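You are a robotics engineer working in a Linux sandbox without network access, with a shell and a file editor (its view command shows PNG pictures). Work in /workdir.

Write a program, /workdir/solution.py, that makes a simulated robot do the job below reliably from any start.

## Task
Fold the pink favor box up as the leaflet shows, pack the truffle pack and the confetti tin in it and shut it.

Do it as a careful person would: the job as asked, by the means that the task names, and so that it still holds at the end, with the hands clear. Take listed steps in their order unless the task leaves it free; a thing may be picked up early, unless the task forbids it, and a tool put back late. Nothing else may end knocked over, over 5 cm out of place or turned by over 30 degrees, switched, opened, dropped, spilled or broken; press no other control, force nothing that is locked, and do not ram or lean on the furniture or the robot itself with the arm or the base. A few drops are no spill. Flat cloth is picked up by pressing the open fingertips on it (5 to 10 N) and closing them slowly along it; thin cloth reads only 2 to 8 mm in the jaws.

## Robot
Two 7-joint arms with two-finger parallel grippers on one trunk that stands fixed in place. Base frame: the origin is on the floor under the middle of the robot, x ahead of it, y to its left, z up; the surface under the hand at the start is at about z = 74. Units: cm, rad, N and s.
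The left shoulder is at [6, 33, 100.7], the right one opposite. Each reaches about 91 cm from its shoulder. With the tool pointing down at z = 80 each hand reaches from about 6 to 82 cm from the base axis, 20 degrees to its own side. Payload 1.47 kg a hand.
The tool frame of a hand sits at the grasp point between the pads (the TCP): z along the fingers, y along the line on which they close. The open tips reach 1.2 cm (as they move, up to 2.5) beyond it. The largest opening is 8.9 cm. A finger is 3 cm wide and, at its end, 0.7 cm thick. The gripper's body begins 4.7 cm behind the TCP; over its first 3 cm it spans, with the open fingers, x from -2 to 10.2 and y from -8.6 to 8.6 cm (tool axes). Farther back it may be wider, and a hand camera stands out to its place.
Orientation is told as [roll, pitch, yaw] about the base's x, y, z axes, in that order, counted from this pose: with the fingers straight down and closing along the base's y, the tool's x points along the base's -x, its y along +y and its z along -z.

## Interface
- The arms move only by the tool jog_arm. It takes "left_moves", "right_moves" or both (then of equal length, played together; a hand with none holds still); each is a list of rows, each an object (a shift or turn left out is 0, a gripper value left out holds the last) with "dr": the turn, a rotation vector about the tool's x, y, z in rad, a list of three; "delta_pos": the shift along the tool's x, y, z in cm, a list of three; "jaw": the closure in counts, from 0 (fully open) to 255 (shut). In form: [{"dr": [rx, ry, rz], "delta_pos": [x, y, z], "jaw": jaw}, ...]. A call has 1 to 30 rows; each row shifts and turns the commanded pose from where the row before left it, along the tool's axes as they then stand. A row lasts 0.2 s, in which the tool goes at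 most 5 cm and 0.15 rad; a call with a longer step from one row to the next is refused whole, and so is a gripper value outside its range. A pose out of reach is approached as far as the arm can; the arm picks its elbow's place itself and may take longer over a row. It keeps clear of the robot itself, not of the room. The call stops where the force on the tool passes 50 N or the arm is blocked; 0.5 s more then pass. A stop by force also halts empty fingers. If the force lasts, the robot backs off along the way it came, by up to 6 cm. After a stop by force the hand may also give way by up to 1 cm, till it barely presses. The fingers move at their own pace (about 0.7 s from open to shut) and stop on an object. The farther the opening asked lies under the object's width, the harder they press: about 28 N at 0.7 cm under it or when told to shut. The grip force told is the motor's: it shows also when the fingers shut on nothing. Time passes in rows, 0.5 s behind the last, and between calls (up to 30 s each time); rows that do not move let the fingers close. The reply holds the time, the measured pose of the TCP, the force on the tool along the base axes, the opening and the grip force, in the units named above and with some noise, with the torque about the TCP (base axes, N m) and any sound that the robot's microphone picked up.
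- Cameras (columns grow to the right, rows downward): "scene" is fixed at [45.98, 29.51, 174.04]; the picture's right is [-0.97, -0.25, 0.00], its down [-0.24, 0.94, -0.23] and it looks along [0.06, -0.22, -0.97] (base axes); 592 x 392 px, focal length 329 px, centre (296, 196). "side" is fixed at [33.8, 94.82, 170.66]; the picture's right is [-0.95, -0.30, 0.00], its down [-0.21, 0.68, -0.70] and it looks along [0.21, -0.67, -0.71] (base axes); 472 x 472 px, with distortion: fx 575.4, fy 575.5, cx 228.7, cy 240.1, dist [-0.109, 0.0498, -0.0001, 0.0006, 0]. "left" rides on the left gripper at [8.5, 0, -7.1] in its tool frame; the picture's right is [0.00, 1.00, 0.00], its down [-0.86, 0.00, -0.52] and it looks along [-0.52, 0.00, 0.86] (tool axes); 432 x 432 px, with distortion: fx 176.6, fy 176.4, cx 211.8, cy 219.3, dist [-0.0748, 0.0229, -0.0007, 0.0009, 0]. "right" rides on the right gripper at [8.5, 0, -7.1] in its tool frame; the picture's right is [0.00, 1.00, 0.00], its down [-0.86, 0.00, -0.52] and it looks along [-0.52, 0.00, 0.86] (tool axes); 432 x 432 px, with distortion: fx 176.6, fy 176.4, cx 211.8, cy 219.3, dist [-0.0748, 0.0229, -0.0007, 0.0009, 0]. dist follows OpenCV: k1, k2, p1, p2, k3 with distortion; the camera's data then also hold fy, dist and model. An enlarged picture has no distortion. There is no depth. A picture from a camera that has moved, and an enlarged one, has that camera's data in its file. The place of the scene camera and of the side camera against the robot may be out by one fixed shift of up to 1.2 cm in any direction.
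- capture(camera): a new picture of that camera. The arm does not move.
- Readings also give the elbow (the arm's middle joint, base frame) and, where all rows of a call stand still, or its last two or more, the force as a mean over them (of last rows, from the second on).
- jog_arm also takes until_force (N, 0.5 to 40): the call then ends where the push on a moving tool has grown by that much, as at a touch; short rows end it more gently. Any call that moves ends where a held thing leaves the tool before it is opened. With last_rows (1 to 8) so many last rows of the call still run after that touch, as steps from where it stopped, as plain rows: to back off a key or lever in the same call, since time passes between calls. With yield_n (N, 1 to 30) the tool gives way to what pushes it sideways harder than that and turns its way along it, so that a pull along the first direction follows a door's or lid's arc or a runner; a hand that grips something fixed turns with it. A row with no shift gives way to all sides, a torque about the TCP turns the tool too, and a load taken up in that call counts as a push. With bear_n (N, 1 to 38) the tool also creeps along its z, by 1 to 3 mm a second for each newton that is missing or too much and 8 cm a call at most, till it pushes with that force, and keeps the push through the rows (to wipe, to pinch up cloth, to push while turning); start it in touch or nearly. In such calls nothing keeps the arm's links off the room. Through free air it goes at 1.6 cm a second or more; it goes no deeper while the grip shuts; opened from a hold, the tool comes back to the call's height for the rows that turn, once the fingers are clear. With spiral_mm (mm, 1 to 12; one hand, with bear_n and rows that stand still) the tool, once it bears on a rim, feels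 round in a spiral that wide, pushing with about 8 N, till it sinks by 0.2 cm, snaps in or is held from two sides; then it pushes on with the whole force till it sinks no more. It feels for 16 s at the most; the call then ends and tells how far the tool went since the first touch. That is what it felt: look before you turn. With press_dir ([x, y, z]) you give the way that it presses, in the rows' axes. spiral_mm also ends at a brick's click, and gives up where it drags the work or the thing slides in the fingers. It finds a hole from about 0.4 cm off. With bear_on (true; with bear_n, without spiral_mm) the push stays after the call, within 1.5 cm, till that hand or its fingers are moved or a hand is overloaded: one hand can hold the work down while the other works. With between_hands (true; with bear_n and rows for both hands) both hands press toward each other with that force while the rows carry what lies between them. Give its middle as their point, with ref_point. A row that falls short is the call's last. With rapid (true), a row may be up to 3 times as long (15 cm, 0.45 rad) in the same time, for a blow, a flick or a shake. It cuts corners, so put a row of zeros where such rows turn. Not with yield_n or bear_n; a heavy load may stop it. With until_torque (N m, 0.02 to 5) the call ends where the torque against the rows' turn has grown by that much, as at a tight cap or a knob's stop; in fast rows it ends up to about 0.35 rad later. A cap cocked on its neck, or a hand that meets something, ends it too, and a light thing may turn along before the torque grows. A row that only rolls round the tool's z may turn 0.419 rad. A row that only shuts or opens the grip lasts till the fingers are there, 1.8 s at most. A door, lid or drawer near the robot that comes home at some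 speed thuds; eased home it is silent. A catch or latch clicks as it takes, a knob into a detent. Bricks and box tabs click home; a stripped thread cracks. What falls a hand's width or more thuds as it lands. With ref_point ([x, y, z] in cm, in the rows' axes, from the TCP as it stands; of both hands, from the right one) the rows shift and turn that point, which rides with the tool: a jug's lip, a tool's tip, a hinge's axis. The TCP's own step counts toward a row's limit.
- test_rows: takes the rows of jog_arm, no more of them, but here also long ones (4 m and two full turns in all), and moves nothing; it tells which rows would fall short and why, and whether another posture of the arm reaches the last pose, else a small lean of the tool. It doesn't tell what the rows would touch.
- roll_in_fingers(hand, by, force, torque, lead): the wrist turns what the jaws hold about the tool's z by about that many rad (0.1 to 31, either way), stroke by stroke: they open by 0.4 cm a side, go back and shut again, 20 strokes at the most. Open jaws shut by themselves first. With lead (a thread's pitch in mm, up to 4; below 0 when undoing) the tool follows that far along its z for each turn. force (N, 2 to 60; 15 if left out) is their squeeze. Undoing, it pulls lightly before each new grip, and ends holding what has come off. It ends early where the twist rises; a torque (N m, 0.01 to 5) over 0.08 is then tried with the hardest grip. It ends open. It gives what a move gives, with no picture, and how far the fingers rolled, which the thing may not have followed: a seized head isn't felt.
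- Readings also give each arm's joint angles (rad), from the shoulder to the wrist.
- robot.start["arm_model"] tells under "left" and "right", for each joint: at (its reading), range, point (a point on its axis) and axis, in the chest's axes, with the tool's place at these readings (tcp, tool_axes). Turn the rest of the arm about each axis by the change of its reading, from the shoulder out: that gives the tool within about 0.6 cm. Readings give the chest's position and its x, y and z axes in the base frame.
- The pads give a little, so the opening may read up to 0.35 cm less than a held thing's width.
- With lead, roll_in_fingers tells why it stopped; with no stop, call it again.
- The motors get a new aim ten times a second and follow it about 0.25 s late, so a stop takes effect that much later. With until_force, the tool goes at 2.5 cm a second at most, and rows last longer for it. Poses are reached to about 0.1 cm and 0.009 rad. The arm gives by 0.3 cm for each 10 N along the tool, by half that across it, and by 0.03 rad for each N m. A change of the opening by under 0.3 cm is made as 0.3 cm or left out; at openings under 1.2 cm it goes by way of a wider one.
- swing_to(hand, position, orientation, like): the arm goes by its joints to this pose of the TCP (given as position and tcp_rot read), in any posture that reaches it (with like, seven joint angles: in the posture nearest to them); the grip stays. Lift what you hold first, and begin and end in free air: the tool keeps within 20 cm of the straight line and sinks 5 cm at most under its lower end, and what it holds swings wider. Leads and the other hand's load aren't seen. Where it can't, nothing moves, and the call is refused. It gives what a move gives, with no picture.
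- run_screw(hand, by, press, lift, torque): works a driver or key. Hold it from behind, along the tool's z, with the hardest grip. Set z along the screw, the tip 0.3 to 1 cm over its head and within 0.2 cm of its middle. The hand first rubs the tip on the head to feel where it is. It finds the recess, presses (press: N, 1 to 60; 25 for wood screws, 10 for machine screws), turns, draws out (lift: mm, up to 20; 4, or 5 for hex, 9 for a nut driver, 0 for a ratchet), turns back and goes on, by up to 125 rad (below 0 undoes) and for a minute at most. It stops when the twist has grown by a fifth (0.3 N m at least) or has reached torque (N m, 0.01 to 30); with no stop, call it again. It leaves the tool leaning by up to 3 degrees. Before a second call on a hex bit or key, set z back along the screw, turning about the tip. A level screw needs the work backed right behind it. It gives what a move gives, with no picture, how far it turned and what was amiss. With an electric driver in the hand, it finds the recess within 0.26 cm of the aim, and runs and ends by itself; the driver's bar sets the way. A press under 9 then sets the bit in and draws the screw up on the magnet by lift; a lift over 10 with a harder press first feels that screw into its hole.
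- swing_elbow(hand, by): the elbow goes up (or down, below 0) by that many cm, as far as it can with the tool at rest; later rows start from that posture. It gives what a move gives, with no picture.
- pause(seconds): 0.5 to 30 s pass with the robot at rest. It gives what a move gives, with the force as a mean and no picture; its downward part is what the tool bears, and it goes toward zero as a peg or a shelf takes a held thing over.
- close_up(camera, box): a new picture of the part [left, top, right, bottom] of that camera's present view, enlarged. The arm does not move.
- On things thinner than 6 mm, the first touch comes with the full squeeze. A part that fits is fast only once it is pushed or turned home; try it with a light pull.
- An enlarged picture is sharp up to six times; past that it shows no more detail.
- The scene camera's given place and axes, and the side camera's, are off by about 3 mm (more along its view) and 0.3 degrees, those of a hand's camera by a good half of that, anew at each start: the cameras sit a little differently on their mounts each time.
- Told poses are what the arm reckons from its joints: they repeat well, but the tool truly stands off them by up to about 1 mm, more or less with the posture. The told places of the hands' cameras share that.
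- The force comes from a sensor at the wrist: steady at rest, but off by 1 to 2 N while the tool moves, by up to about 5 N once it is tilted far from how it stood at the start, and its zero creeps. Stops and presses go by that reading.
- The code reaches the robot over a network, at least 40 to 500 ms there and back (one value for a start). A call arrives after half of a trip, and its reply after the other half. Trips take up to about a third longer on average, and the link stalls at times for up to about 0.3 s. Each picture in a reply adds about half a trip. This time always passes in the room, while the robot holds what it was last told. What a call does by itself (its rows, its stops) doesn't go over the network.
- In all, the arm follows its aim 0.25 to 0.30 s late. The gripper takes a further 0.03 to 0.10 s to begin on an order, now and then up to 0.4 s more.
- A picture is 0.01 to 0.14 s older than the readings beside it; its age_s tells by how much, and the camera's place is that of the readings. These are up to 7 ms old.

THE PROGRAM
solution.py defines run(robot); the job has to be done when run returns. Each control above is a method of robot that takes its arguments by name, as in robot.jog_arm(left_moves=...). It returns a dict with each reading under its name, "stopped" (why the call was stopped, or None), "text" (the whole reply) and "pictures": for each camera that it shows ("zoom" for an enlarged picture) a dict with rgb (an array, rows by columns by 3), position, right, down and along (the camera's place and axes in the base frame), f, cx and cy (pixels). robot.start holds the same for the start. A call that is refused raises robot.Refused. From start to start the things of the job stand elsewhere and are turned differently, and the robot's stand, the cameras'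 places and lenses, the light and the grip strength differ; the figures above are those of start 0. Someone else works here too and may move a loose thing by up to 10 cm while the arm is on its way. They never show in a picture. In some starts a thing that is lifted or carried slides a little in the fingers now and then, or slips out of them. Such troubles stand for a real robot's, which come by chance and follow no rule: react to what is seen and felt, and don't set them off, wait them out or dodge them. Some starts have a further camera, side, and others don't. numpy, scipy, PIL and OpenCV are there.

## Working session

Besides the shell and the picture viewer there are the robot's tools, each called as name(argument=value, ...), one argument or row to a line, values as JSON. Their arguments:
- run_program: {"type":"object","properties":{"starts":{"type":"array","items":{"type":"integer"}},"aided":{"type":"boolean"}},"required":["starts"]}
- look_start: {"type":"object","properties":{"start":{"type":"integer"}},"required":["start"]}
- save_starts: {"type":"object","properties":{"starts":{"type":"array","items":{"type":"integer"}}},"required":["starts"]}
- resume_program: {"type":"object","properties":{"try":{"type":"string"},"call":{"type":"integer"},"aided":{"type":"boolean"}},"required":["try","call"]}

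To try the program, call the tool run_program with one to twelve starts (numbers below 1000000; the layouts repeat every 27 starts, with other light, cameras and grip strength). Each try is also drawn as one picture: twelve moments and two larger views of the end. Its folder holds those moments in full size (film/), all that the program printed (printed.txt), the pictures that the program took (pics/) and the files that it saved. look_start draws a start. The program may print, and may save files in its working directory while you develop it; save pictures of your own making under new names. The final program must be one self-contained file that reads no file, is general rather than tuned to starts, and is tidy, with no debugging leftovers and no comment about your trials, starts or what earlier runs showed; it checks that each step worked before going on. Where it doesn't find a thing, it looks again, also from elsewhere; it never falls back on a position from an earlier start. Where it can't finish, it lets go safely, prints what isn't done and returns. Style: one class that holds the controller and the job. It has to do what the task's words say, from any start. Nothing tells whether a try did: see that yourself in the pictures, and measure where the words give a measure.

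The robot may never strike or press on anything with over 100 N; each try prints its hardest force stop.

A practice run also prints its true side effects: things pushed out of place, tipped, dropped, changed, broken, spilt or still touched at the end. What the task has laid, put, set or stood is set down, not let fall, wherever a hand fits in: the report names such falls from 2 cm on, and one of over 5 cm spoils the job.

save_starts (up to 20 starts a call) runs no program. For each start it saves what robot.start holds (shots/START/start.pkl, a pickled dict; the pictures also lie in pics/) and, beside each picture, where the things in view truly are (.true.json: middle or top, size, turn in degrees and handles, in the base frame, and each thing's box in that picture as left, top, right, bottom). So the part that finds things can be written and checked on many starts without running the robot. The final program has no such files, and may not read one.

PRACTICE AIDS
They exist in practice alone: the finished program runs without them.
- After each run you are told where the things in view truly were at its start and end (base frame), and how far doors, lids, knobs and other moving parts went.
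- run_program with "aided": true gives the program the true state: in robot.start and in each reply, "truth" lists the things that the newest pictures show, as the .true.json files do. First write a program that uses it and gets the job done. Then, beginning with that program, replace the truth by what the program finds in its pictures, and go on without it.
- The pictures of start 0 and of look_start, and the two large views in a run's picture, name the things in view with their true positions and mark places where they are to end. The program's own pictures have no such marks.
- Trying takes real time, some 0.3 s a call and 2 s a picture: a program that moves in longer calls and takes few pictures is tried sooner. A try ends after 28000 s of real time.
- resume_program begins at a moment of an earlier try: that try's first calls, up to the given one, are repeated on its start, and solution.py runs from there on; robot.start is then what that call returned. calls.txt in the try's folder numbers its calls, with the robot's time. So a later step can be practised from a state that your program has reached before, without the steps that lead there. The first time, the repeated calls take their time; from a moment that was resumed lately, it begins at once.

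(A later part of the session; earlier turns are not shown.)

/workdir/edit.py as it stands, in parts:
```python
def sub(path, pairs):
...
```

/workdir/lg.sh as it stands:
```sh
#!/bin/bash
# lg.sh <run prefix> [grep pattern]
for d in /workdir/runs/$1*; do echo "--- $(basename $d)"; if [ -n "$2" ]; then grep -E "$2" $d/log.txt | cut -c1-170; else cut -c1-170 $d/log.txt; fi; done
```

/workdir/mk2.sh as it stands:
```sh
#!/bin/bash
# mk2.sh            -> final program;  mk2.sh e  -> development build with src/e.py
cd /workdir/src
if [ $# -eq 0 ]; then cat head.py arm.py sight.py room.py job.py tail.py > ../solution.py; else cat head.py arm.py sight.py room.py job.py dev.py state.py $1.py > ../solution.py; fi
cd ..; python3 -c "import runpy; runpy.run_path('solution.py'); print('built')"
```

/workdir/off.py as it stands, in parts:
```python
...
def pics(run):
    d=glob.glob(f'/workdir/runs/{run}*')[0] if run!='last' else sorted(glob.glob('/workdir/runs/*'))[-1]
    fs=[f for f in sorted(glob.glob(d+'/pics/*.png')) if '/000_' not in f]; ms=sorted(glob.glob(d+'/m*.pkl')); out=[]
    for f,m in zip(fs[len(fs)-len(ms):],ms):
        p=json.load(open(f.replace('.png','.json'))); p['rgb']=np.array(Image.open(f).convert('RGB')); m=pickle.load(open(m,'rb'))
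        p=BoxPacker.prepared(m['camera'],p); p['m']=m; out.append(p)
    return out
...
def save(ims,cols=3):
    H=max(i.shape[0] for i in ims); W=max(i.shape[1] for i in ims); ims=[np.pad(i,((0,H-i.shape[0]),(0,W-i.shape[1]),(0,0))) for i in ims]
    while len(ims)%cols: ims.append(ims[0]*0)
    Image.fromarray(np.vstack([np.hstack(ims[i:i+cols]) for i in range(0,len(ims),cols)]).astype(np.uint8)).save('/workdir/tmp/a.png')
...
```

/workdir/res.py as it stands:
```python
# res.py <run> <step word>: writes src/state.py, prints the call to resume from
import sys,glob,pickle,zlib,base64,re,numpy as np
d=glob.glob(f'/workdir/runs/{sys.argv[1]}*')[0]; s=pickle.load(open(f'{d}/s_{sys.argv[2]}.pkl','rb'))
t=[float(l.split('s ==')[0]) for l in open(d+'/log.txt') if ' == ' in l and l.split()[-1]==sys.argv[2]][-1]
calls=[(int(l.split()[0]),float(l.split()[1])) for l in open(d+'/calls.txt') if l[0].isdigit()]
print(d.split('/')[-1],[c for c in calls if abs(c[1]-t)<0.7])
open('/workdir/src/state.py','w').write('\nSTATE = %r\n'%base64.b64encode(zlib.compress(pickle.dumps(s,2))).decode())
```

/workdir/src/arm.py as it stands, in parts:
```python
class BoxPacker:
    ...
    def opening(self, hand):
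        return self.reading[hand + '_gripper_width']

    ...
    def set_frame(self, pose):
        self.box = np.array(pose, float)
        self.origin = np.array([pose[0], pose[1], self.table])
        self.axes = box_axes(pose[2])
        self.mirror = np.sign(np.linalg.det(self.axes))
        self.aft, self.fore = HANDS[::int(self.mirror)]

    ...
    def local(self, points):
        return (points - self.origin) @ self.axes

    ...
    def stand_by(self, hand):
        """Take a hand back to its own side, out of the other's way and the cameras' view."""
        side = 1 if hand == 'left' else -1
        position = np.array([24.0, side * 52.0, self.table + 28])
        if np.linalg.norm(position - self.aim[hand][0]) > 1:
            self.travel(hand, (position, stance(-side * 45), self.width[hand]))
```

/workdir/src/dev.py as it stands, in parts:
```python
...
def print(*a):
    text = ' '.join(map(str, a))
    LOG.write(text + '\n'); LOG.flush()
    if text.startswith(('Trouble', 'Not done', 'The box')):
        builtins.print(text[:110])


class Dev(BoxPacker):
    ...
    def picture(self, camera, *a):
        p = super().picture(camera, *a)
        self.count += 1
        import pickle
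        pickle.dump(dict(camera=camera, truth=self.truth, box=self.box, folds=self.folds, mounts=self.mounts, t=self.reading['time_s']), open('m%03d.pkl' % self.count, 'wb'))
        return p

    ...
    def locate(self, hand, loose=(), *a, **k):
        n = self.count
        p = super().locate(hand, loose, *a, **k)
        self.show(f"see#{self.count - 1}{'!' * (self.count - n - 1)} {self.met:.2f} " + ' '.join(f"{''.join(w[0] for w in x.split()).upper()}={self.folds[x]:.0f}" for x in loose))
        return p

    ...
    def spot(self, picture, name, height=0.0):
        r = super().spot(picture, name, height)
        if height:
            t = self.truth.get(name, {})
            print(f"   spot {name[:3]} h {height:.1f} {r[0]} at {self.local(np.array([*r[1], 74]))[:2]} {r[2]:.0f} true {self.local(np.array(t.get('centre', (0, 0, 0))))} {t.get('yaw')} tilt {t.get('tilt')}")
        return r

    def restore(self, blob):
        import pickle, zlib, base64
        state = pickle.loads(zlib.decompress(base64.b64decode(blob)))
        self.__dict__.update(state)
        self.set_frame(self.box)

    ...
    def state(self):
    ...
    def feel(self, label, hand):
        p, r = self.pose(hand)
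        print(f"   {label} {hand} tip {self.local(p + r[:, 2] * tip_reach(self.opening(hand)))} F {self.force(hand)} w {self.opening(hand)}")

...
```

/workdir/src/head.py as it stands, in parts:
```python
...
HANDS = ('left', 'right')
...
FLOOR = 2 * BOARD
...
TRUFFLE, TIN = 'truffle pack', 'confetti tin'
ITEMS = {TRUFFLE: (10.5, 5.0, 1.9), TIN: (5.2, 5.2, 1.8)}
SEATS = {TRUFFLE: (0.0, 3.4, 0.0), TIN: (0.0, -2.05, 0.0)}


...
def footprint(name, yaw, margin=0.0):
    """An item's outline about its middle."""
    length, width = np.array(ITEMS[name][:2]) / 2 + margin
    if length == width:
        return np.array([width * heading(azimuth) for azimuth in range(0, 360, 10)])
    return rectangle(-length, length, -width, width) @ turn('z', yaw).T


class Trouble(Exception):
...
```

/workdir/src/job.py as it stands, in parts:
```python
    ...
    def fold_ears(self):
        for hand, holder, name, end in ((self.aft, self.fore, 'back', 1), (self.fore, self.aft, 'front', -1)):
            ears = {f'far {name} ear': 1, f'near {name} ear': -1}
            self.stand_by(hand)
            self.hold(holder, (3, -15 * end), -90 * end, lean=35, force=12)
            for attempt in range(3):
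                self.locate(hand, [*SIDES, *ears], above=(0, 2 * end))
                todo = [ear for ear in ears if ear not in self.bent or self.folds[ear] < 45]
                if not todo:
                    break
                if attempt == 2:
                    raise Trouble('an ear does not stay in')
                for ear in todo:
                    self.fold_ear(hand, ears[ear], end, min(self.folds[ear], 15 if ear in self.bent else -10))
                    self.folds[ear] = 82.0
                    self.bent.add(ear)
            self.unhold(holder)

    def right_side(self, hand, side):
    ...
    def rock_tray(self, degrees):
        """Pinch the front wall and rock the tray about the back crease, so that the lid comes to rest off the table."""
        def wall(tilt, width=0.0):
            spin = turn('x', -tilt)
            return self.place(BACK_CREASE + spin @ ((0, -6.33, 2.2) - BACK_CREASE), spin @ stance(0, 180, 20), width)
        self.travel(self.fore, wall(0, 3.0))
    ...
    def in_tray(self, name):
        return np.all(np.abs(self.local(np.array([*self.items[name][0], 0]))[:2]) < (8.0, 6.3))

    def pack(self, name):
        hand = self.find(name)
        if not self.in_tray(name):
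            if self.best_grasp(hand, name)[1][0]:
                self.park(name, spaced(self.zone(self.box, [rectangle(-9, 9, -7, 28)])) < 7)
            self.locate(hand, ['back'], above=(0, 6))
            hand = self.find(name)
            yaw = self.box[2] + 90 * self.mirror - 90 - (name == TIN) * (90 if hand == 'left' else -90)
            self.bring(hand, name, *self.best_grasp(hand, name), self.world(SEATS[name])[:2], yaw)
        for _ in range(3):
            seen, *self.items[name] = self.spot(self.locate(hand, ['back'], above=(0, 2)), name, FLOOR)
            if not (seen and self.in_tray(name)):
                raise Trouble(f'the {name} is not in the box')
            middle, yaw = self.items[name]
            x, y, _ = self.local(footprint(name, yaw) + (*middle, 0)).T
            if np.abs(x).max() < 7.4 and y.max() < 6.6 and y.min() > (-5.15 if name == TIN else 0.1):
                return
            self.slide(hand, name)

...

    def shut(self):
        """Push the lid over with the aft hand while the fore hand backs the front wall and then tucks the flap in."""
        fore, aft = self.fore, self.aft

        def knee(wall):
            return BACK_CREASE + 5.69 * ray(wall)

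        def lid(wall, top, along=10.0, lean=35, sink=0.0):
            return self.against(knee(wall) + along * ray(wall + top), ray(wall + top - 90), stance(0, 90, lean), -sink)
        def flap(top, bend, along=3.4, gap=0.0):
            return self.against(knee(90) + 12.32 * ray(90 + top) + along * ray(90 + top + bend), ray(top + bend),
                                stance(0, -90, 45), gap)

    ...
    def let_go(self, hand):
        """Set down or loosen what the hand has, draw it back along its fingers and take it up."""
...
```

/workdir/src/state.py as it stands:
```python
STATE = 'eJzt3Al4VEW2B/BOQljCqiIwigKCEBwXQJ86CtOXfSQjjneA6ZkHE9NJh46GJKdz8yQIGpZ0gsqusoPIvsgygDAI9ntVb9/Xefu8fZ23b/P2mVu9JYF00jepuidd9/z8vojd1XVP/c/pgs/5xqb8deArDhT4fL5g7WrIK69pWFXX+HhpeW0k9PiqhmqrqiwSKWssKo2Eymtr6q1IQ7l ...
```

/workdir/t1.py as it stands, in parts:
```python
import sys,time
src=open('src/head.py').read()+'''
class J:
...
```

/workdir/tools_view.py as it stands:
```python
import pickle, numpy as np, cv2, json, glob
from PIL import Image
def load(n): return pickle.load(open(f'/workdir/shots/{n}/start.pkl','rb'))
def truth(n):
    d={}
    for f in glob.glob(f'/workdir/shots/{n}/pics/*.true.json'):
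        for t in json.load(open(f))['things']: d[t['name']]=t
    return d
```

resume_program(
  try="055_start0",
  call=484,
  aided=true,
)

```text
start 0: the program ran to its end; ended at 1032 s after 71 calls; force stops 0; side effects: none; picture: runs/056_start0/film.png
truly, at the start (base frame, cm): pink favor box middle [58.6, 1.9, 74.1], turned -19.0 degrees; truffle pack middle [52.3, -26.4, 74.9], turned -20.0 degrees; pink favor box inside top [58.6, 2.0, 74.3], turned -19.0 degrees; confetti tin middle [61.2, 38.0, 74.9], turned -32.0 degrees; pink favor box inner wall middle [53.4, -13.1, 74.1], turned to -0.0 degrees (shut 90.0, open 0.0); pink favor box left front ear middle [44.7, -3.1, 74.1], turned to -0.0 degrees (shut 90.0, open 0.0); pink favor box wall top middle [54.4, -10.1, 74.1], turned to -0.0 degrees (shut 90.0, open 0.0); pink favor box front wall middle [55.4, -7.1, 74.1], turned to -0.0 degrees (shut 90.0, open 0.0); pink favor box left back ear middle [50.7, 14.4, 74.1], turned to 0.0 degrees (shut 90.0, open 0.0); pink favor box left side middle [47.7, 5.7, 74.1], turned to -0.0 degrees (shut 90.0, open 0.0); pink favor box left lid wing middle [55.0, 23.0, 74.1], turned to 0.0 degrees (shut 90.0, open 0.0); pink favor box right front ear middle [66.4, -10.6, 74.1], turned to -0.0 degrees (shut 90.0, open 0.0); coupe glass middle [59.0, -36.7, 78.4], turned -90.0 degrees; pink favor box back wall middle [61.7, 10.9, 74.1], turned to -0.0 degrees (shut 90.0, open 0.0); pink favor box lid middle [64.6, 19.4, 74.1], turned to -0.0 degrees (shut 90.0, open 0.0); pink favor box right side middle [69.4, -1.9, 74.1], turned to -0.0 degrees (shut 90.0, open 0.0)
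truly, at the end (base frame, cm): pink favor box middle [53.4, 0.3, 74.1], turned -1.0 degrees; truffle pack middle [54.1, 2.0, 75.2], turned 13.0 degrees; pink favor box inside top [53.4, 0.5, 74.3], turned -1.0 degrees; confetti tin middle [61.2, 38.0, 74.9], turned -32.0 degrees; pink favor box left side middle [44.7, 0.5, 77.0], turned to 88.7 degrees (shut 90.0, open 0.0); pink favor box left back ear middle [47.7, 7.2, 77.1], turned to 81.9 degrees (shut 90.0, open 0.0); pink favor box wall top middle [53.2, -6.0, 79.9], turned to 80.6 degrees (shut 90.0, open 0.0); pink favor box inner wall middle [53.3, -5.6, 77.1], turned to 98.6 degrees (shut 90.0, open 0.0); pink favor box front wall middle [53.2, -6.4, 77.0], turned to 89.6 degrees (shut 90.0, open 0.0); pink favor box left lid wing middle [45.7, 18.2, 79.6], turned to 94.0 degrees (shut 90.0, open 0.0); pink favor box back wall middle [53.6, 9.7, 75.0], turned to 16.4 degrees (shut 90.0, open 0.0); pink favor box right back ear middle [59.3, 6.9, 77.1], turned to 82.1 degrees (shut 90.0, open 0.0); pink favor box right side middle [62.1, 0.1, 77.0], turned to 88.7 degrees (shut 90.0, open 0.0); pink favor box lid middle [53.8, 18.4, 77.5], turned to 0.2 degrees (shut 90.0, open 0.0); pink favor box lid flap middle [53.9, 24.6, 81.6], turned to 65.3 degrees (shut 90.0, open 0.0); pink favor box right lid wing middle [61.9, 17.9, 79.6], turned to 92.8 degrees (shut 90.0, open 0.0)
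truly, parts that move: pink favor box inner wall turns from 90 (shut) to 0 (open) degrees: -0 at the start, -0 to 98.6 on the way, 98.6 at the end; pink favor box left front ear turns from 90 (shut) to 0 (open) degrees: -0 at the start, -0 to -0 on the way, -0 at the end; pink favor box wall top turns from 90 (shut) to 0 (open) degrees: -0 at the start, -0 to 80.6 on the way, 80.6 at the end; pink favor box front wall turns from 90 (shut) to 0 (open) degrees: -0 at the start, -0 to 89.6 on the way, 89.6 at the end; pink favor box left back ear turns from 90 (shut) to 0 (open) degrees: 0 at the start, 0 to 81.9 on the way, 81.9 at the end; pink favor box left side turns from 90 (shut) to 0 (open) degrees: -0 at the start, -0 to 88.7 on the way, 88.7 at the end; pink favor box left lid wing turns from 90 (shut) to 0 (open) degrees: 0 at the start, 0 to 94 on the way, 94 at the end; pink favor box right front ear turns from 90 (shut) to 0 (open) degrees: -0 at the start, -0 to -0 on the way, -0 at the end
```

```bash
cd /workdir; ./lg.sh 056
```

```text
--- 056_start0
926s see#0 0.90 B=18: bw=18 fw=90 iw=99 lbe=82 llw=94 ls=89 lf=65 rbe=82 rlw=93 rs=89 wt=81 err [-0.03 -0.16 -0.18] tilt 0
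   spot tru h 0.3 True at [0.63 1.82] 14 true [0.6  1.77 1.2 ] 13.0 tilt 0
box [53.17 -0.06 -1.18]
   touch right tip [0.67 1.87 2.2 ] F [-0.19 -0.3   0.6 ] w 2.99
   press right tip [0.69 1.87 2.2 ] F [-1.29 -0.53  4.9 ] w 3.04
   go right tip [0.78 2.17 2.2 ] F [-0.54 -2.81  6.3 ] w 2.99
   go right tip [0.79 2.69 2.21] F [-1.03 -3.22  6.3 ] w 2.99
   go right tip [0.8  3.17 2.21] F [-0.53 -3.31  6.9 ] w 2.99
952s see#1 0.91 B=18:  err [-0.   -0.16 -0.22] tilt 0
   spot tru h 0.3 True at [0.63 1.87] 13 true [0.66 1.87 1.2 ] 13.0 tilt 0
box [53.2   0.54 -1.22]
   touch right tip [0.68 1.87 2.23] F [-0.5  -0.21  0.4 ] w 2.99
   press right tip [0.73 1.89 2.22] F [-0.88 -0.72  7.9 ] w 3.04
   go right tip [0.75 2.13 2.2 ] F [-0.8  -4.52  9.9 ] w 2.99
   go right tip [0.8  2.66 2.2 ] F [-1.59 -5.04 10.4 ] w 2.99
   go right tip [0.78 3.21 2.21] F [-0.91 -4.32  9.3 ] w 3.04
978s see#2 0.91 B=17: bw=17 err [ 0.03 -0.23 -0.23] tilt 0
   spot tru h 0.3 True at [0.64 1.9 ] 13 true [0.62 1.94 1.2 ] 13.0 tilt 0
box [53.33  1.37 -1.23]
   touch right tip [0.72 1.84 2.59] F [-0.99 -0.42  0.1 ] w 2.99
   press right tip [0.74 1.84 2.59] F [-0.88 -0.82  4.2 ] w 2.99
   go right tip [0.71 1.46 2.62] F [-1.15  2.38  4.6 ] w 2.99
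   go right tip [0.72 0.91 2.6 ] F [-1.95  2.26  6.5 ] w 2.99
   go right tip [0.76 0.51 2.61] F [-1.46  2.57  6.1 ] w 2.99
1004s see#3 0.94 B=17:  err [-0.04 -0.21 -0.19] tilt 0
   spot tru h 0.3 True at [0.64 1.87] 13 true [0.61 1.82 1.2 ] 13.0 tilt 0
box [53.36  0.89 -1.19]
   touch right tip [0.71 1.73 2.59] F [-0.7  -0.21  0.  ] w 2.99
   press right tip [0.73 1.77 2.58] F [-0.9  -0.12  8.3 ] w 2.99
   go right tip [0.64 1.59 2.6 ] F [-1.06  2.88  7.6 ] w 2.99
   go right tip [0.64 1.11 2.58] F [-1.08  3.68  8.2 ] w 2.99
   go right tip [0.66 0.61 2.61] F [-0.97  3.58  8.2 ] w 2.99
1032s see#4 0.92 B=17:  err [-0.02 -0.14 -0.37] tilt 0
   spot tru h 0.3 True at [0.62 1.83] 13 true [0.67 1.86 1.2 ] 13.0 tilt 0
box [53.38  0.16 -1.37]
```

```bash
cd /workdir; cat > src/g.py <<'E'


def run(robot):
    j = Dev(robot); j.restore(STATE); hand = 'right'; j.width = {h: j.opening(h) for h in HANDS}
    for tilt in (42, 52, None):
        j.spot(j.locate(hand, ['back'], above=(0, 2)), TRUFFLE, FLOOR); print('box', j.box)
        if tilt:
            j.rock_tray(tilt); j.let_go(hand)
E
./mk2.sh g
```

```text
built
```

resume_program(
  try="055_start0",
  call=484,
  aided=true,
)

```text
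start 0: the program ran to its end; ended at 982 s after 27 calls; force stops 0; side effects: none; picture: runs/057_start0/film.png
truly, at the start (base frame, cm): pink favor box middle [58.6, 1.9, 74.1], turned -19.0 degrees; truffle pack middle [52.3, -26.4, 74.9], turned -20.0 degrees; pink favor box inside top [58.6, 2.0, 74.3], turned -19.0 degrees; confetti tin middle [61.2, 38.0, 74.9], turned -32.0 degrees; pink favor box inner wall middle [53.4, -13.1, 74.1], turned to -0.0 degrees (shut 90.0, open 0.0); pink favor box left front ear middle [44.7, -3.1, 74.1], turned to -0.0 degrees (shut 90.0, open 0.0); pink favor box wall top middle [54.4, -10.1, 74.1], turned to -0.0 degrees (shut 90.0, open 0.0); pink favor box front wall middle [55.4, -7.1, 74.1], turned to -0.0 degrees (shut 90.0, open 0.0); pink favor box left back ear middle [50.7, 14.4, 74.1], turned to 0.0 degrees (shut 90.0, open 0.0); pink favor box left side middle [47.7, 5.7, 74.1], turned to -0.0 degrees (shut 90.0, open 0.0); pink favor box left lid wing middle [55.0, 23.0, 74.1], turned to 0.0 degrees (shut 90.0, open 0.0); pink favor box right front ear middle [66.4, -10.6, 74.1], turned to -0.0 degrees (shut 90.0, open 0.0); coupe glass middle [59.0, -36.7, 78.4], turned -90.0 degrees; pink favor box back wall middle [61.7, 10.9, 74.1], turned to -0.0 degrees (shut 90.0, open 0.0); pink favor box lid middle [64.6, 19.4, 74.1], turned to -0.0 degrees (shut 90.0, open 0.0); pink favor box right side middle [69.4, -1.9, 74.1], turned to -0.0 degrees (shut 90.0, open 0.0)
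truly, at the end (base frame, cm): pink favor box middle [53.2, -0.2, 74.1], turned -1.0 degrees; truffle pack middle [53.4, 4.0, 75.2], turned -1.0 degrees; pink favor box inside top [53.2, 0.0, 74.3], turned -1.0 degrees; confetti tin middle [61.2, 38.0, 74.9], turned -32.0 degrees; pink favor box left side middle [44.5, 0.0, 77.0], turned to 88.8 degrees (shut 90.0, open 0.0); pink favor box wall top middle [53.1, -6.6, 79.9], turned to 80.3 degrees (shut 90.0, open 0.0); pink favor box left back ear middle [47.5, 6.7, 77.1], turned to 81.1 degrees (shut 90.0, open 0.0); pink favor box inner wall middle [53.1, -6.2, 77.2], turned to 98.9 degrees (shut 90.0, open 0.0); pink favor box front wall middle [53.1, -6.9, 77.0], turned to 89.6 degrees (shut 90.0, open 0.0); pink favor box left lid wing middle [45.5, 17.5, 79.9], turned to 94.0 degrees (shut 90.0, open 0.0); pink favor box back wall middle [53.4, 9.2, 75.0], turned to 17.6 degrees (shut 90.0, open 0.0); pink favor box right back ear middle [59.2, 6.5, 77.1], turned to 81.0 degrees (shut 90.0, open 0.0); pink favor box right side middle [61.9, -0.4, 77.0], turned to 88.8 degrees (shut 90.0, open 0.0); pink favor box lid middle [53.6, 17.7, 77.8], turned to 0.3 degrees (shut 90.0, open 0.0); pink favor box lid flap middle [53.7, 23.9, 82.0], turned to 65.2 degrees (shut 90.0, open 0.0); pink favor box right lid wing middle [61.7, 17.2, 79.9], turned to 92.8 degrees (shut 90.0, open 0.0)
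truly, parts that move: pink favor box inner wall turns from 90 (shut) to 0 (open) degrees: -0 at the start, -0 to 100.2 on the way, 98.9 at the end; pink favor box left front ear turns from 90 (shut) to 0 (open) degrees: -0 at the start, -0 to -0 on the way, -0 at the end; pink favor box wall top turns from 90 (shut) to 0 (open) degrees: -0 at the start, -0 to 80.9 on the way, 80.3 at the end; pink favor box front wall turns from 90 (shut) to 0 (open) degrees: -0 at the start, -0 to 89.7 on the way, 89.6 at the end; pink favor box left back ear turns from 90 (shut) to 0 (open) degrees: 0 at the start, 0 to 81.9 on the way, 81.1 at the end; pink favor box left side turns from 90 (shut) to 0 (open) degrees: -0 at the start, -0 to 88.8 on the way, 88.8 at the end; pink favor box left lid wing turns from 90 (shut) to 0 (open) degrees: 0 at the start, 0 to 94 on the way, 94 at the end; pink favor box right front ear turns from 90 (shut) to 0 (open) degrees: -0 at the start, -0 to -0 on the way, -0 at the end
```

```bash
cd /workdir; ./lg.sh 057
```

```text
--- 057_start0
926s see#0 0.91 B=19: bw=18 fw=90 iw=99 lbe=82 llw=94 ls=89 lf=65 rbe=82 rlw=93 rs=89 wt=81 err [-0.04 -0.16 -0.22] tilt 0
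   spot tru h 0.3 True at [0.63 1.82] 13 true [0.6  1.77 1.2 ] 13.0 tilt 0
box [53.16 -0.06 -1.22]
954s see#1 0.92 B=19: rbe=81 err [-0.05 -0.24 -0.23] tilt 0
   spot tru h 0.3 True at [0.06 4.36] -1 true [0.05 4.44 1.2 ] -1.0 tilt 0
box [53.15 -0.24 -1.23]
982s see#2 0.93 B=18:  err [-0.01 -0.19 -0.23] tilt 0
   spot tru h 0.3 True at [0.05 4.38] -1 true [0.11 4.39 1.2 ] -1.0 tilt 0
box [53.19 -0.39 -1.23]
```

```bash
cd /workdir; python3 - <<'E'
from edit import sub
sub('src/job.py',[
(("        for _ in range(3):\n            seen, *self.items[name] = self.spot(self.locate","    def shut("),'''        for attempt in range(3):
            seen, *self.items[name] = self.spot(self.locate(hand, ['back'], above=(0, 2)), name, FLOOR)
            if not (seen and self.in_tray(name)):
                raise Trouble(f'the {name} is not in the box')
            middle, yaw = self.items[name]
            if attempt == 2 or self.local(footprint(name, yaw) + (*middle, 0))[:, 1].min() > FRONT_LIMITS[name]:
                return
            hand = self.fore
            self.stand_by(self.aft)
            self.rock_tray(42)
            self.let_go(hand)

'''),
("    def pack(self, name):\n","    def pack(self, name):\n        \"\"\"Set an item on its seat; one that ends too near the front wall is rocked toward the back.\"\"\"\n"),
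("(0, -6.33, 2.2)","(0, -6.33, 2.9)"),
])
sub('src/head.py',[
("SEATS = {TRUFFLE: (0.0, 3.4, 0.0), TIN: (0.0, -2.05, 0.0)}\n","""
# Where each item goes in the tray, and how near the front wall it may lie: the pack leaves the tin room, the tin the flap.
SEATS = {TRUFFLE: (0.0, 3.4, 0.0), TIN: (0.0, -2.05, 0.0)}
FRONT_LIMITS = {TRUFFLE: 0.2, TIN: -5.15}
"""),
])
E
python3 res.py 053_start4 flap; cat > src/g.py <<'E'


def run(robot):
    j = Dev(robot); j.restore(STATE); j.bent = {'back'}; j.part = slice(5, None); j.run()
E
./mk2.sh g
```

```text
053_start4 [(671, 1159.4)]
built
```

resume_program(
  try="053_start4",
  call=671,
  aided=true,
)

```text
start 4: the program ran to its end; ended at 1616 s after 283 calls; force stops 2, the hardest at 70 N; side effects: none; picture: runs/058_start4/film.png
truly, at the start (base frame, cm): pink favor box middle [61.8, -3.2, 74.1], turned 34.0 degrees; truffle pack middle [60.6, -29.9, 74.9], turned 143.0 degrees; pink favor box inside top [61.7, -3.1, 74.3], turned 34.0 degrees; confetti tin middle [76.3, 23.5, 74.9], turned -12.0 degrees; pink favor box left front ear middle [57.6, -17.4, 74.1], turned to -0.0 degrees (shut 90.0, open 0.0); pink favor box left side middle [52.3, -9.7, 74.1], turned to 0.0 degrees (shut 90.0, open 0.0); coupe glass middle [64.1, -41.6, 78.4], turned -90.0 degrees; pink favor box left back ear middle [47.1, -2.1, 74.1], turned to 0.0 degrees (shut 90.0, open 0.0); pink favor box front wall middle [67.2, -11.1, 74.1], turned to -0.0 degrees (shut 90.0, open 0.0); pink favor box wall top middle [69.0, -13.7, 74.1], turned to -0.0 degrees (shut 90.0, open 0.0); pink favor box inner wall middle [70.8, -16.3, 74.1], turned to -0.0 degrees (shut 90.0, open 0.0); coupe glass middle [61.5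, -51.5, 78.4], turned -90.0 degrees; pink favor box back wall middle [56.4, 4.6, 74.1], turned to -0.0 degrees (shut 90.0, open 0.0); coupe glass middle [71.9, -48.1, 78.4], turned -90.0 degrees; pink favor box left lid wing middle [42.7, 6.5, 74.1], turned to 0.0 degrees (shut 90.0, open 0.0); coupe glass middle [56.0, -58.3, 78.4], turned -90.0 degrees
truly, at the end (base frame, cm): pink favor box middle [57.5, -0.5, 74.1], turned 2.0 degrees; truffle pack middle [57.2, 2.6, 75.2], turned -179.0 degrees; pink favor box inside top [57.4, -0.4, 74.3], turned 2.0 degrees; confetti tin middle [57.6, -2.7, 75.2], turned -100.0 degrees; coupe glass middle [56.0, -58.3, 78.4], turned -90.0 degrees; coupe glass middle [61.5, -51.5, 78.4], turned -90.0 degrees
truly, parts that move: pink favor box left front ear turns from 90 (shut) to 0 (open) degrees: -0 at the start, -28.2 to 143.3 on the way, 89.6 at the end; pink favor box left side turns from 90 (shut) to 0 (open) degrees: 0 at the start, -0.3 to 147 on the way, 89.2 at the end; pink favor box left back ear turns from 90 (shut) to 0 (open) degrees: 0 at the start, -28.1 to 145.3 on the way, 89.7 at the end; pink favor box front wall turns from 90 (shut) to 0 (open) degrees: -0 at the start, -0 to 91.1 on the way, 89.6 at the end; pink favor box wall top turns from 90 (shut) to 0 (open) degrees: -0 at the start, -0.1 to 96.9 on the way, 80.8 at the end; pink favor box inner wall turns from 90 (shut) to 0 (open) degrees: -0 at the start, -0.6 to 108.8 on the way, 98.3 at the end; pink favor box back wall turns from 90 (shut) to 0 (open) degrees: -0 at the start, -0.1 to 90.4 on the way, 87.8 at the end; pink favor box left lid wing turns from 90 (shut) to 0 (open) degrees: 0 at the start, -1.1 to 159.1 on the way, 93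 at the end
Trouble: the arm was stopped in row 12 (left hand): the force on the tool passed its limit at 70 N (the readin
The box is folded, packed and shut.
```

```bash
cd /workdir; ./lg.sh 058
```

```text
--- 058_start4
1159s == the back wall, wings and flap
1166s see#0 0.91 B=9: bw=9 fw=90 iw=98 lbe=82 lfe=90 llw=44 ls=89 lf=38 rbe=83 rlw=92 rs=89 wt=81 err [ 0.03 -0.28 -0.77] tilt 0
1189s see#1 0.60 F=36 FW=89 NW=34:  err [ 0.3  -0.16 -0.08] tilt 9
      STOP stopped in row 12 (left hand): the force on the tool passed its limit at 70 N (the readings are from after the stop); the commanded pose is now the me
Trouble: the arm was stopped in row 12 (left hand): the force on the tool passed its limit at 70 N (the readings are from after the stop); the commanded pose is now the m
1270s == the back wall, wings and flap
1277s see#2 0.86 B=8: bw=10 lf=58 err [-0.   -0.43 -0.35] tilt 0
1298s see#3 0.58 F=55 FW=90 NW=36:  err [ 0.32 -0.18  0.78] tilt 10
1305s peak F [-1.  3.  0.]: lf=119 err [ 0.32 -0.18  0.78] tilt 10
1315s see#5 0.55 F=63: lf=67 err [ 0.32 -0.2   0.81] tilt 10
1398s peak F [-1.  1.  0.]: llw=158 err [ 0.32 -0.2   0.81] tilt 10
1415s see#7 0.58 NW=91: llw=94 err [ 0.35 -0.21  0.82] tilt 10
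1428s see#8 0.92 B=11:  err [-0.01 -0.28  0.13] tilt 0
1450s == packing the truffle pack
1460s see#10 0.89 B=18: bw=17 rfe=90 err [ 0.03 -0.25  0.29] tilt 0
   take tru at [ 60.5  -30.12] true [60.6, -29.9, 74.9] cam -36 (0.0, 15)
1499s see#13 0.88 B=17:  err [ 0.07 -0.23  0.24] tilt 0
   spot tru h 0.3 True at [-0.11  3.32] 1 true [-0.19  3.44  1.2 ] -179.0 tilt 0
1499s == packing the confetti tin
1511s see#15 0.92 B=18:  err [ 0.11 -0.16  0.22] tilt 0
   take con at [76.36 23.37] true [76.3, 23.5, 74.9] cam 0 (0.0, 15)
1552s see#18 0.88 B=18:  err [ 0.11 -0.16  0.22] tilt 0
   spot con h 0.3 True at [ 0.02 -1.9 ] 0 true [-0.05 -1.94  1.2 ] -100.0 tilt 0
1552s == shutting
1561s see#19 0.91 B=22 L=-6:  err [ 0.08 -0.28  0.32] tilt 0
1611s shut? True 0.83 B=83 L=92: bw=88 lbe=90 ld=92 lf=88 rbe=90 err [ 0.01 -0.4  -0.21] tilt 0
The box is folded, packed and shut.
```

```bash
cd /workdir; awk '$2>1186 && $2<1272' runs/058_start4/calls.txt | tr '\n' ';' | sed 's/ s jog_arm//g'; ls runs/058_start4/film; awk '$2>790 && $2<812' runs/053_start4/calls.txt | tr '\n' ';' | sed 's/ s jog_arm//g'; ls runs/053_start4/film; python3 -c "
from PIL import Image
a=Image.open('/workdir/runs/053_start4/film/06_805s.png'); print(a.size); a.resize((a.width*2,a.height*2)).save('/workdir/tmp/a.png')"
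```

```text
687 1186.9 s swing_to;688 1188.2;689 1189.3 s pause;690 1189.4 s capture;691 1191.4 s swing_to;692 1192.7;693 1194.1;694 1196.4;695 1197.3;696 1198.1;697 1199.0;698 1199.9;699 1200.8;700 1201.6;701 1202.5;702 1203.4;703 1204.6;704 1206.1;705 1207.4;706 1208.2;707 1210.5;708 1211.4;709 1212.3;710 1213.2;711 1214.0;712 1214.9;713 1215.8;714 1216.7;715 1217.5;716 1218.8;717 1220.3;718 1221.6;719 1222.4;720 1224.7;721 1225.6;722 1226.5;723 1227.3;724 1228.2;725 1229.1;726 1230.0;727 1230.8;728 1231.7;729 1233.0;730 1234.4;731 1235.9;732 1236.7;733 1239.0;734 1239.9;735 1240.8;736 1241.6;737 1242.5;738 1243.4;739 1244.2;740 1245.1;741 1246.0;742 1247.3;743 1248.7;744 1250.0;745 1254.1;746 1256.4;747 1258.0;748 1259.9;749 1263.2;750 1264.9;751 1266.1;752 1267.2;753 1268.2;754 1269.7;00_0s.png
01_54s.png
02_91s.png
03_147s.png
04_234s.png
05_398s.png
06_553s.png
07_805s.png
08_944s.png
09_1165s.png
10_1361s.png
11_1616s.png
418 790.2;419 791.0;420 791.9;421 792.8;422 794.5;423 795.9;424 797.6;425 799.9;426 802.3;427 804.6;428 806.2;429 807.8;430 808.9;431 810.2;432 811.3;00_0s.png
01_33s.png
02_85s.png
03_124s.png
04_175s.png
05_302s.png
06_469s.png
07_646s.png
08_805s.png
09_944s.png
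10_1165s.png
11_1333s.pngTraceback (most recent call last):
  File "<string>", line 3, in <module>
    a=Image.open('/workdir/runs/053_start4/film/06_805s.png'); print(a.size); a.resize((a.width*2,a.height*2)).save('/workdir/tmp/a.png')
    fp = builtins.open(filename, "rb")
FileNotFoundError: [Errno 2] No such file or directory: '/workdir/runs/053_start4/film/06_805s.png'
```

```bash
cd /workdir; cat > src/g.py <<'E'


def run(robot):
    j = Dev(robot); j.restore(STATE); j.set_frame((57.7, -0.7, 2))
    print(robot.start['text'][:1500])
    for h in HANDS: j.feel('now', h)
    for c in ('left', 'right', 'scene', 'side'):
        try: j.picture(c)
        except Exception as e: print(e)
    print(j.state())
E
./mk2.sh g
```

```text
built
```

resume_program(
  try="058_start4",
  call=749,
  aided=true,
)

```text
start 4: the program ran to its end; ended at 1264 s after 4 calls; force stops 1, the hardest at 70 N; side effects: favor lid is still touched; favor flap is still touched; picture: runs/059_start4/film.png
truly, at the start (base frame, cm): pink favor box middle [61.8, -3.2, 74.1], turned 34.0 degrees; truffle pack middle [60.6, -29.9, 74.9], turned 143.0 degrees; pink favor box inside top [61.7, -3.1, 74.3], turned 34.0 degrees; confetti tin middle [76.3, 23.5, 74.9], turned -12.0 degrees; pink favor box left front ear middle [57.6, -17.4, 74.1], turned to -0.0 degrees (shut 90.0, open 0.0); pink favor box left side middle [52.3, -9.7, 74.1], turned to 0.0 degrees (shut 90.0, open 0.0); coupe glass middle [64.1, -41.6, 78.4], turned -90.0 degrees; pink favor box left back ear middle [47.1, -2.1, 74.1], turned to 0.0 degrees (shut 90.0, open 0.0); pink favor box front wall middle [67.2, -11.1, 74.1], turned to -0.0 degrees (shut 90.0, open 0.0); pink favor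 box wall top middle [69.0, -13.7, 74.1], turned to -0.0 degrees (shut 90.0, open 0.0); pink favor box inner wall middle [70.8, -16.3, 74.1], turned to -0.0 degrees (shut 90.0, open 0.0); coupe glass middle [61.5, -51.5, 78.4], turned -90.0 degrees; pink favor box back wall middle [56.4, 4.6, 74.1], turned to -0.0 degrees (shut 90.0, open 0.0); coupe glass middle [71.9, -48.1, 78.4], turned -90.0 degrees; pink favor box left lid wing middle [42.7, 6.5, 74.1], turned to 0.0 degrees (shut 90.0, open 0.0); coupe glass middle [56.0, -58.3, 78.4], turned -90.0 degrees
truly, at the end (base frame, cm): pink favor box middle [57.4, -0.4, 75.2], turned 1.0 degrees; truffle pack middle [60.6, -29.9, 74.9], turned 143.0 degrees; confetti tin middle [76.3, 23.5, 74.9], turned -12.0 degrees; pink favor box lid flap middle [56.8, 23.1, 76.3], turned to 116.2 degrees (shut 90.0, open 0.0); pink favor box lid middle [56.9, 18.0, 74.1], turned to 0.0 degrees (shut 90.0, open 0.0); pink favor box back wall middle [57.1, 9.0, 74.1], turned to 8.7 degrees (shut 90.0, open 0.0); pink favor box right lid wing middle [65.0, 18.5, 76.3], turned to 92.0 degrees (shut 90.0, open 0.0); pink favor box right back ear middle [63.0, 6.8, 77.0], turned to 82.6 degrees (shut 90.0, open 0.0); pink favor box left lid wing middle [47.2, 18.1, 75.6], turned to 43.7 degrees (shut 90.0, open 0.0); pink favor box right side middle [66.1, 0.2, 78.0], turned to 88.8 degrees (shut 90.0, open 0.0); pink favor box left side middle [48.6, -0.2, 78.0], turned to 88.8 degrees (shut 90.0, open 0.0); pink favor box inner wall middle [57.5, -5.9, 79.0], turned to 98.4 degrees (shut 90.0, open 0.0); pink favor box wall top middle [57.5, -5.8, 81.8], turned to 80.8 degrees (shut 90.0, open 0.0); pink favor box front wall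 middle [57.5, -6.6, 79.0], turned to 89.6 degrees (shut 90.0, open 0.0)
truly, parts that move: pink favor box left front ear turns from 90 (shut) to 0 (open) degrees: -0 at the start, -0 to -0 on the way, -0 at the end; pink favor box left side turns from 90 (shut) to 0 (open) degrees: 0 at the start, 0 to 88.8 on the way, 88.8 at the end; pink favor box left back ear turns from 90 (shut) to 0 (open) degrees: 0 at the start, 0 to 82.5 on the way, 82.5 at the end; pink favor box front wall turns from 90 (shut) to 0 (open) degrees: -0 at the start, -0 to 89.6 on the way, 89.6 at the end; pink favor box wall top turns from 90 (shut) to 0 (open) degrees: -0 at the start, -0 to 80.8 on the way, 80.8 at the end; pink favor box inner wall turns from 90 (shut) to 0 (open) degrees: -0 at the start, -0 to 98.4 on the way, 98.4 at the end; pink favor box back wall turns from 90 (shut) to 0 (open) degrees: -0 at the start, -0 to 8.7 on the way, 8.7 at the end; pink favor box left lid wing turns from 90 (shut) to 0 (open) degrees: 0 at the start, 0 to 43.8 on the way, 43.7 at the end
```

```bash
cd /workdir; cat runs/059*/log.txt | cut -c1-330; python3 - <<'E'
from off import *
save([cv2.resize(p['rgb'],None,fx=1.4,fy=1.4) for p in pics('059')],2)
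E
```

```text
      STOP stopped in row 12 (left hand): the force on the tool passed its limit at 70 N (the readings are from after the stop); the commanded pose is now the me
time_s: 1263.2
left_position: [57.1, 23.58, 80.08]
left_tcp_rot: [0.162, 0.01, -3.124]
left_contact_force: [0.1, 0.8, 1.7]
left_ft_torque: [-0.01, 0.02, 0.01]
left_gripper_width: 0.0
left_grip_force: 0.0
left_joint angles: [0.094, 0.384, 0.044, 2.07, 0.232, 0.667, -0.03]
left_elbow: [21.8, 31.3, 125.88]
right_position: [57.2, 14.41, 77.05]
right_tcp_rot: [0.03, 0.632, -1.534]
right_contact_force: [-1.1, -1.1, 2.3]
right_ft_torque: [0.0, 0.04, 0.01]
right_gripper_width: 0.0
right_grip_force: 22.0
right_joint angles: [0.456, 0.855, 0.269, 1.548, 0.712, 0.478, -1.599]
right_elbow: [28.19, -20.59, 116.12]
left joints allow a turn about the tool's z of: [3.84, -3.665]
chest position: [0.01, 0.01, 100.71]
chest axes: [[1.0, 0.0, 0.0001], [0.0, 1.0, 0.0], [-0.0001, 0.0, 1.0]]
stops so far: 2, the hardest at 70 N
stopped in row 12 (left hand): the force on the tool passed its limit at 70 N (the readings are from after the stop); the commanded pose is now the measured one
   now left tip [ 0.26 23.9   3.72] F [0.13 0.8  1.7 ] w 0.0
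   now right tip [ 0.1  16.53  1.12] F [-1.14 -1.06  2.3 ] w 0.0
bw=9 fw=90 iw=98 lbe=82 llw=44 ls=89 lf=116 rbe=83 rfe=90 rlw=92 rs=89 wt=81 err [ 0.3 -0.3  1. ] tilt 9
```

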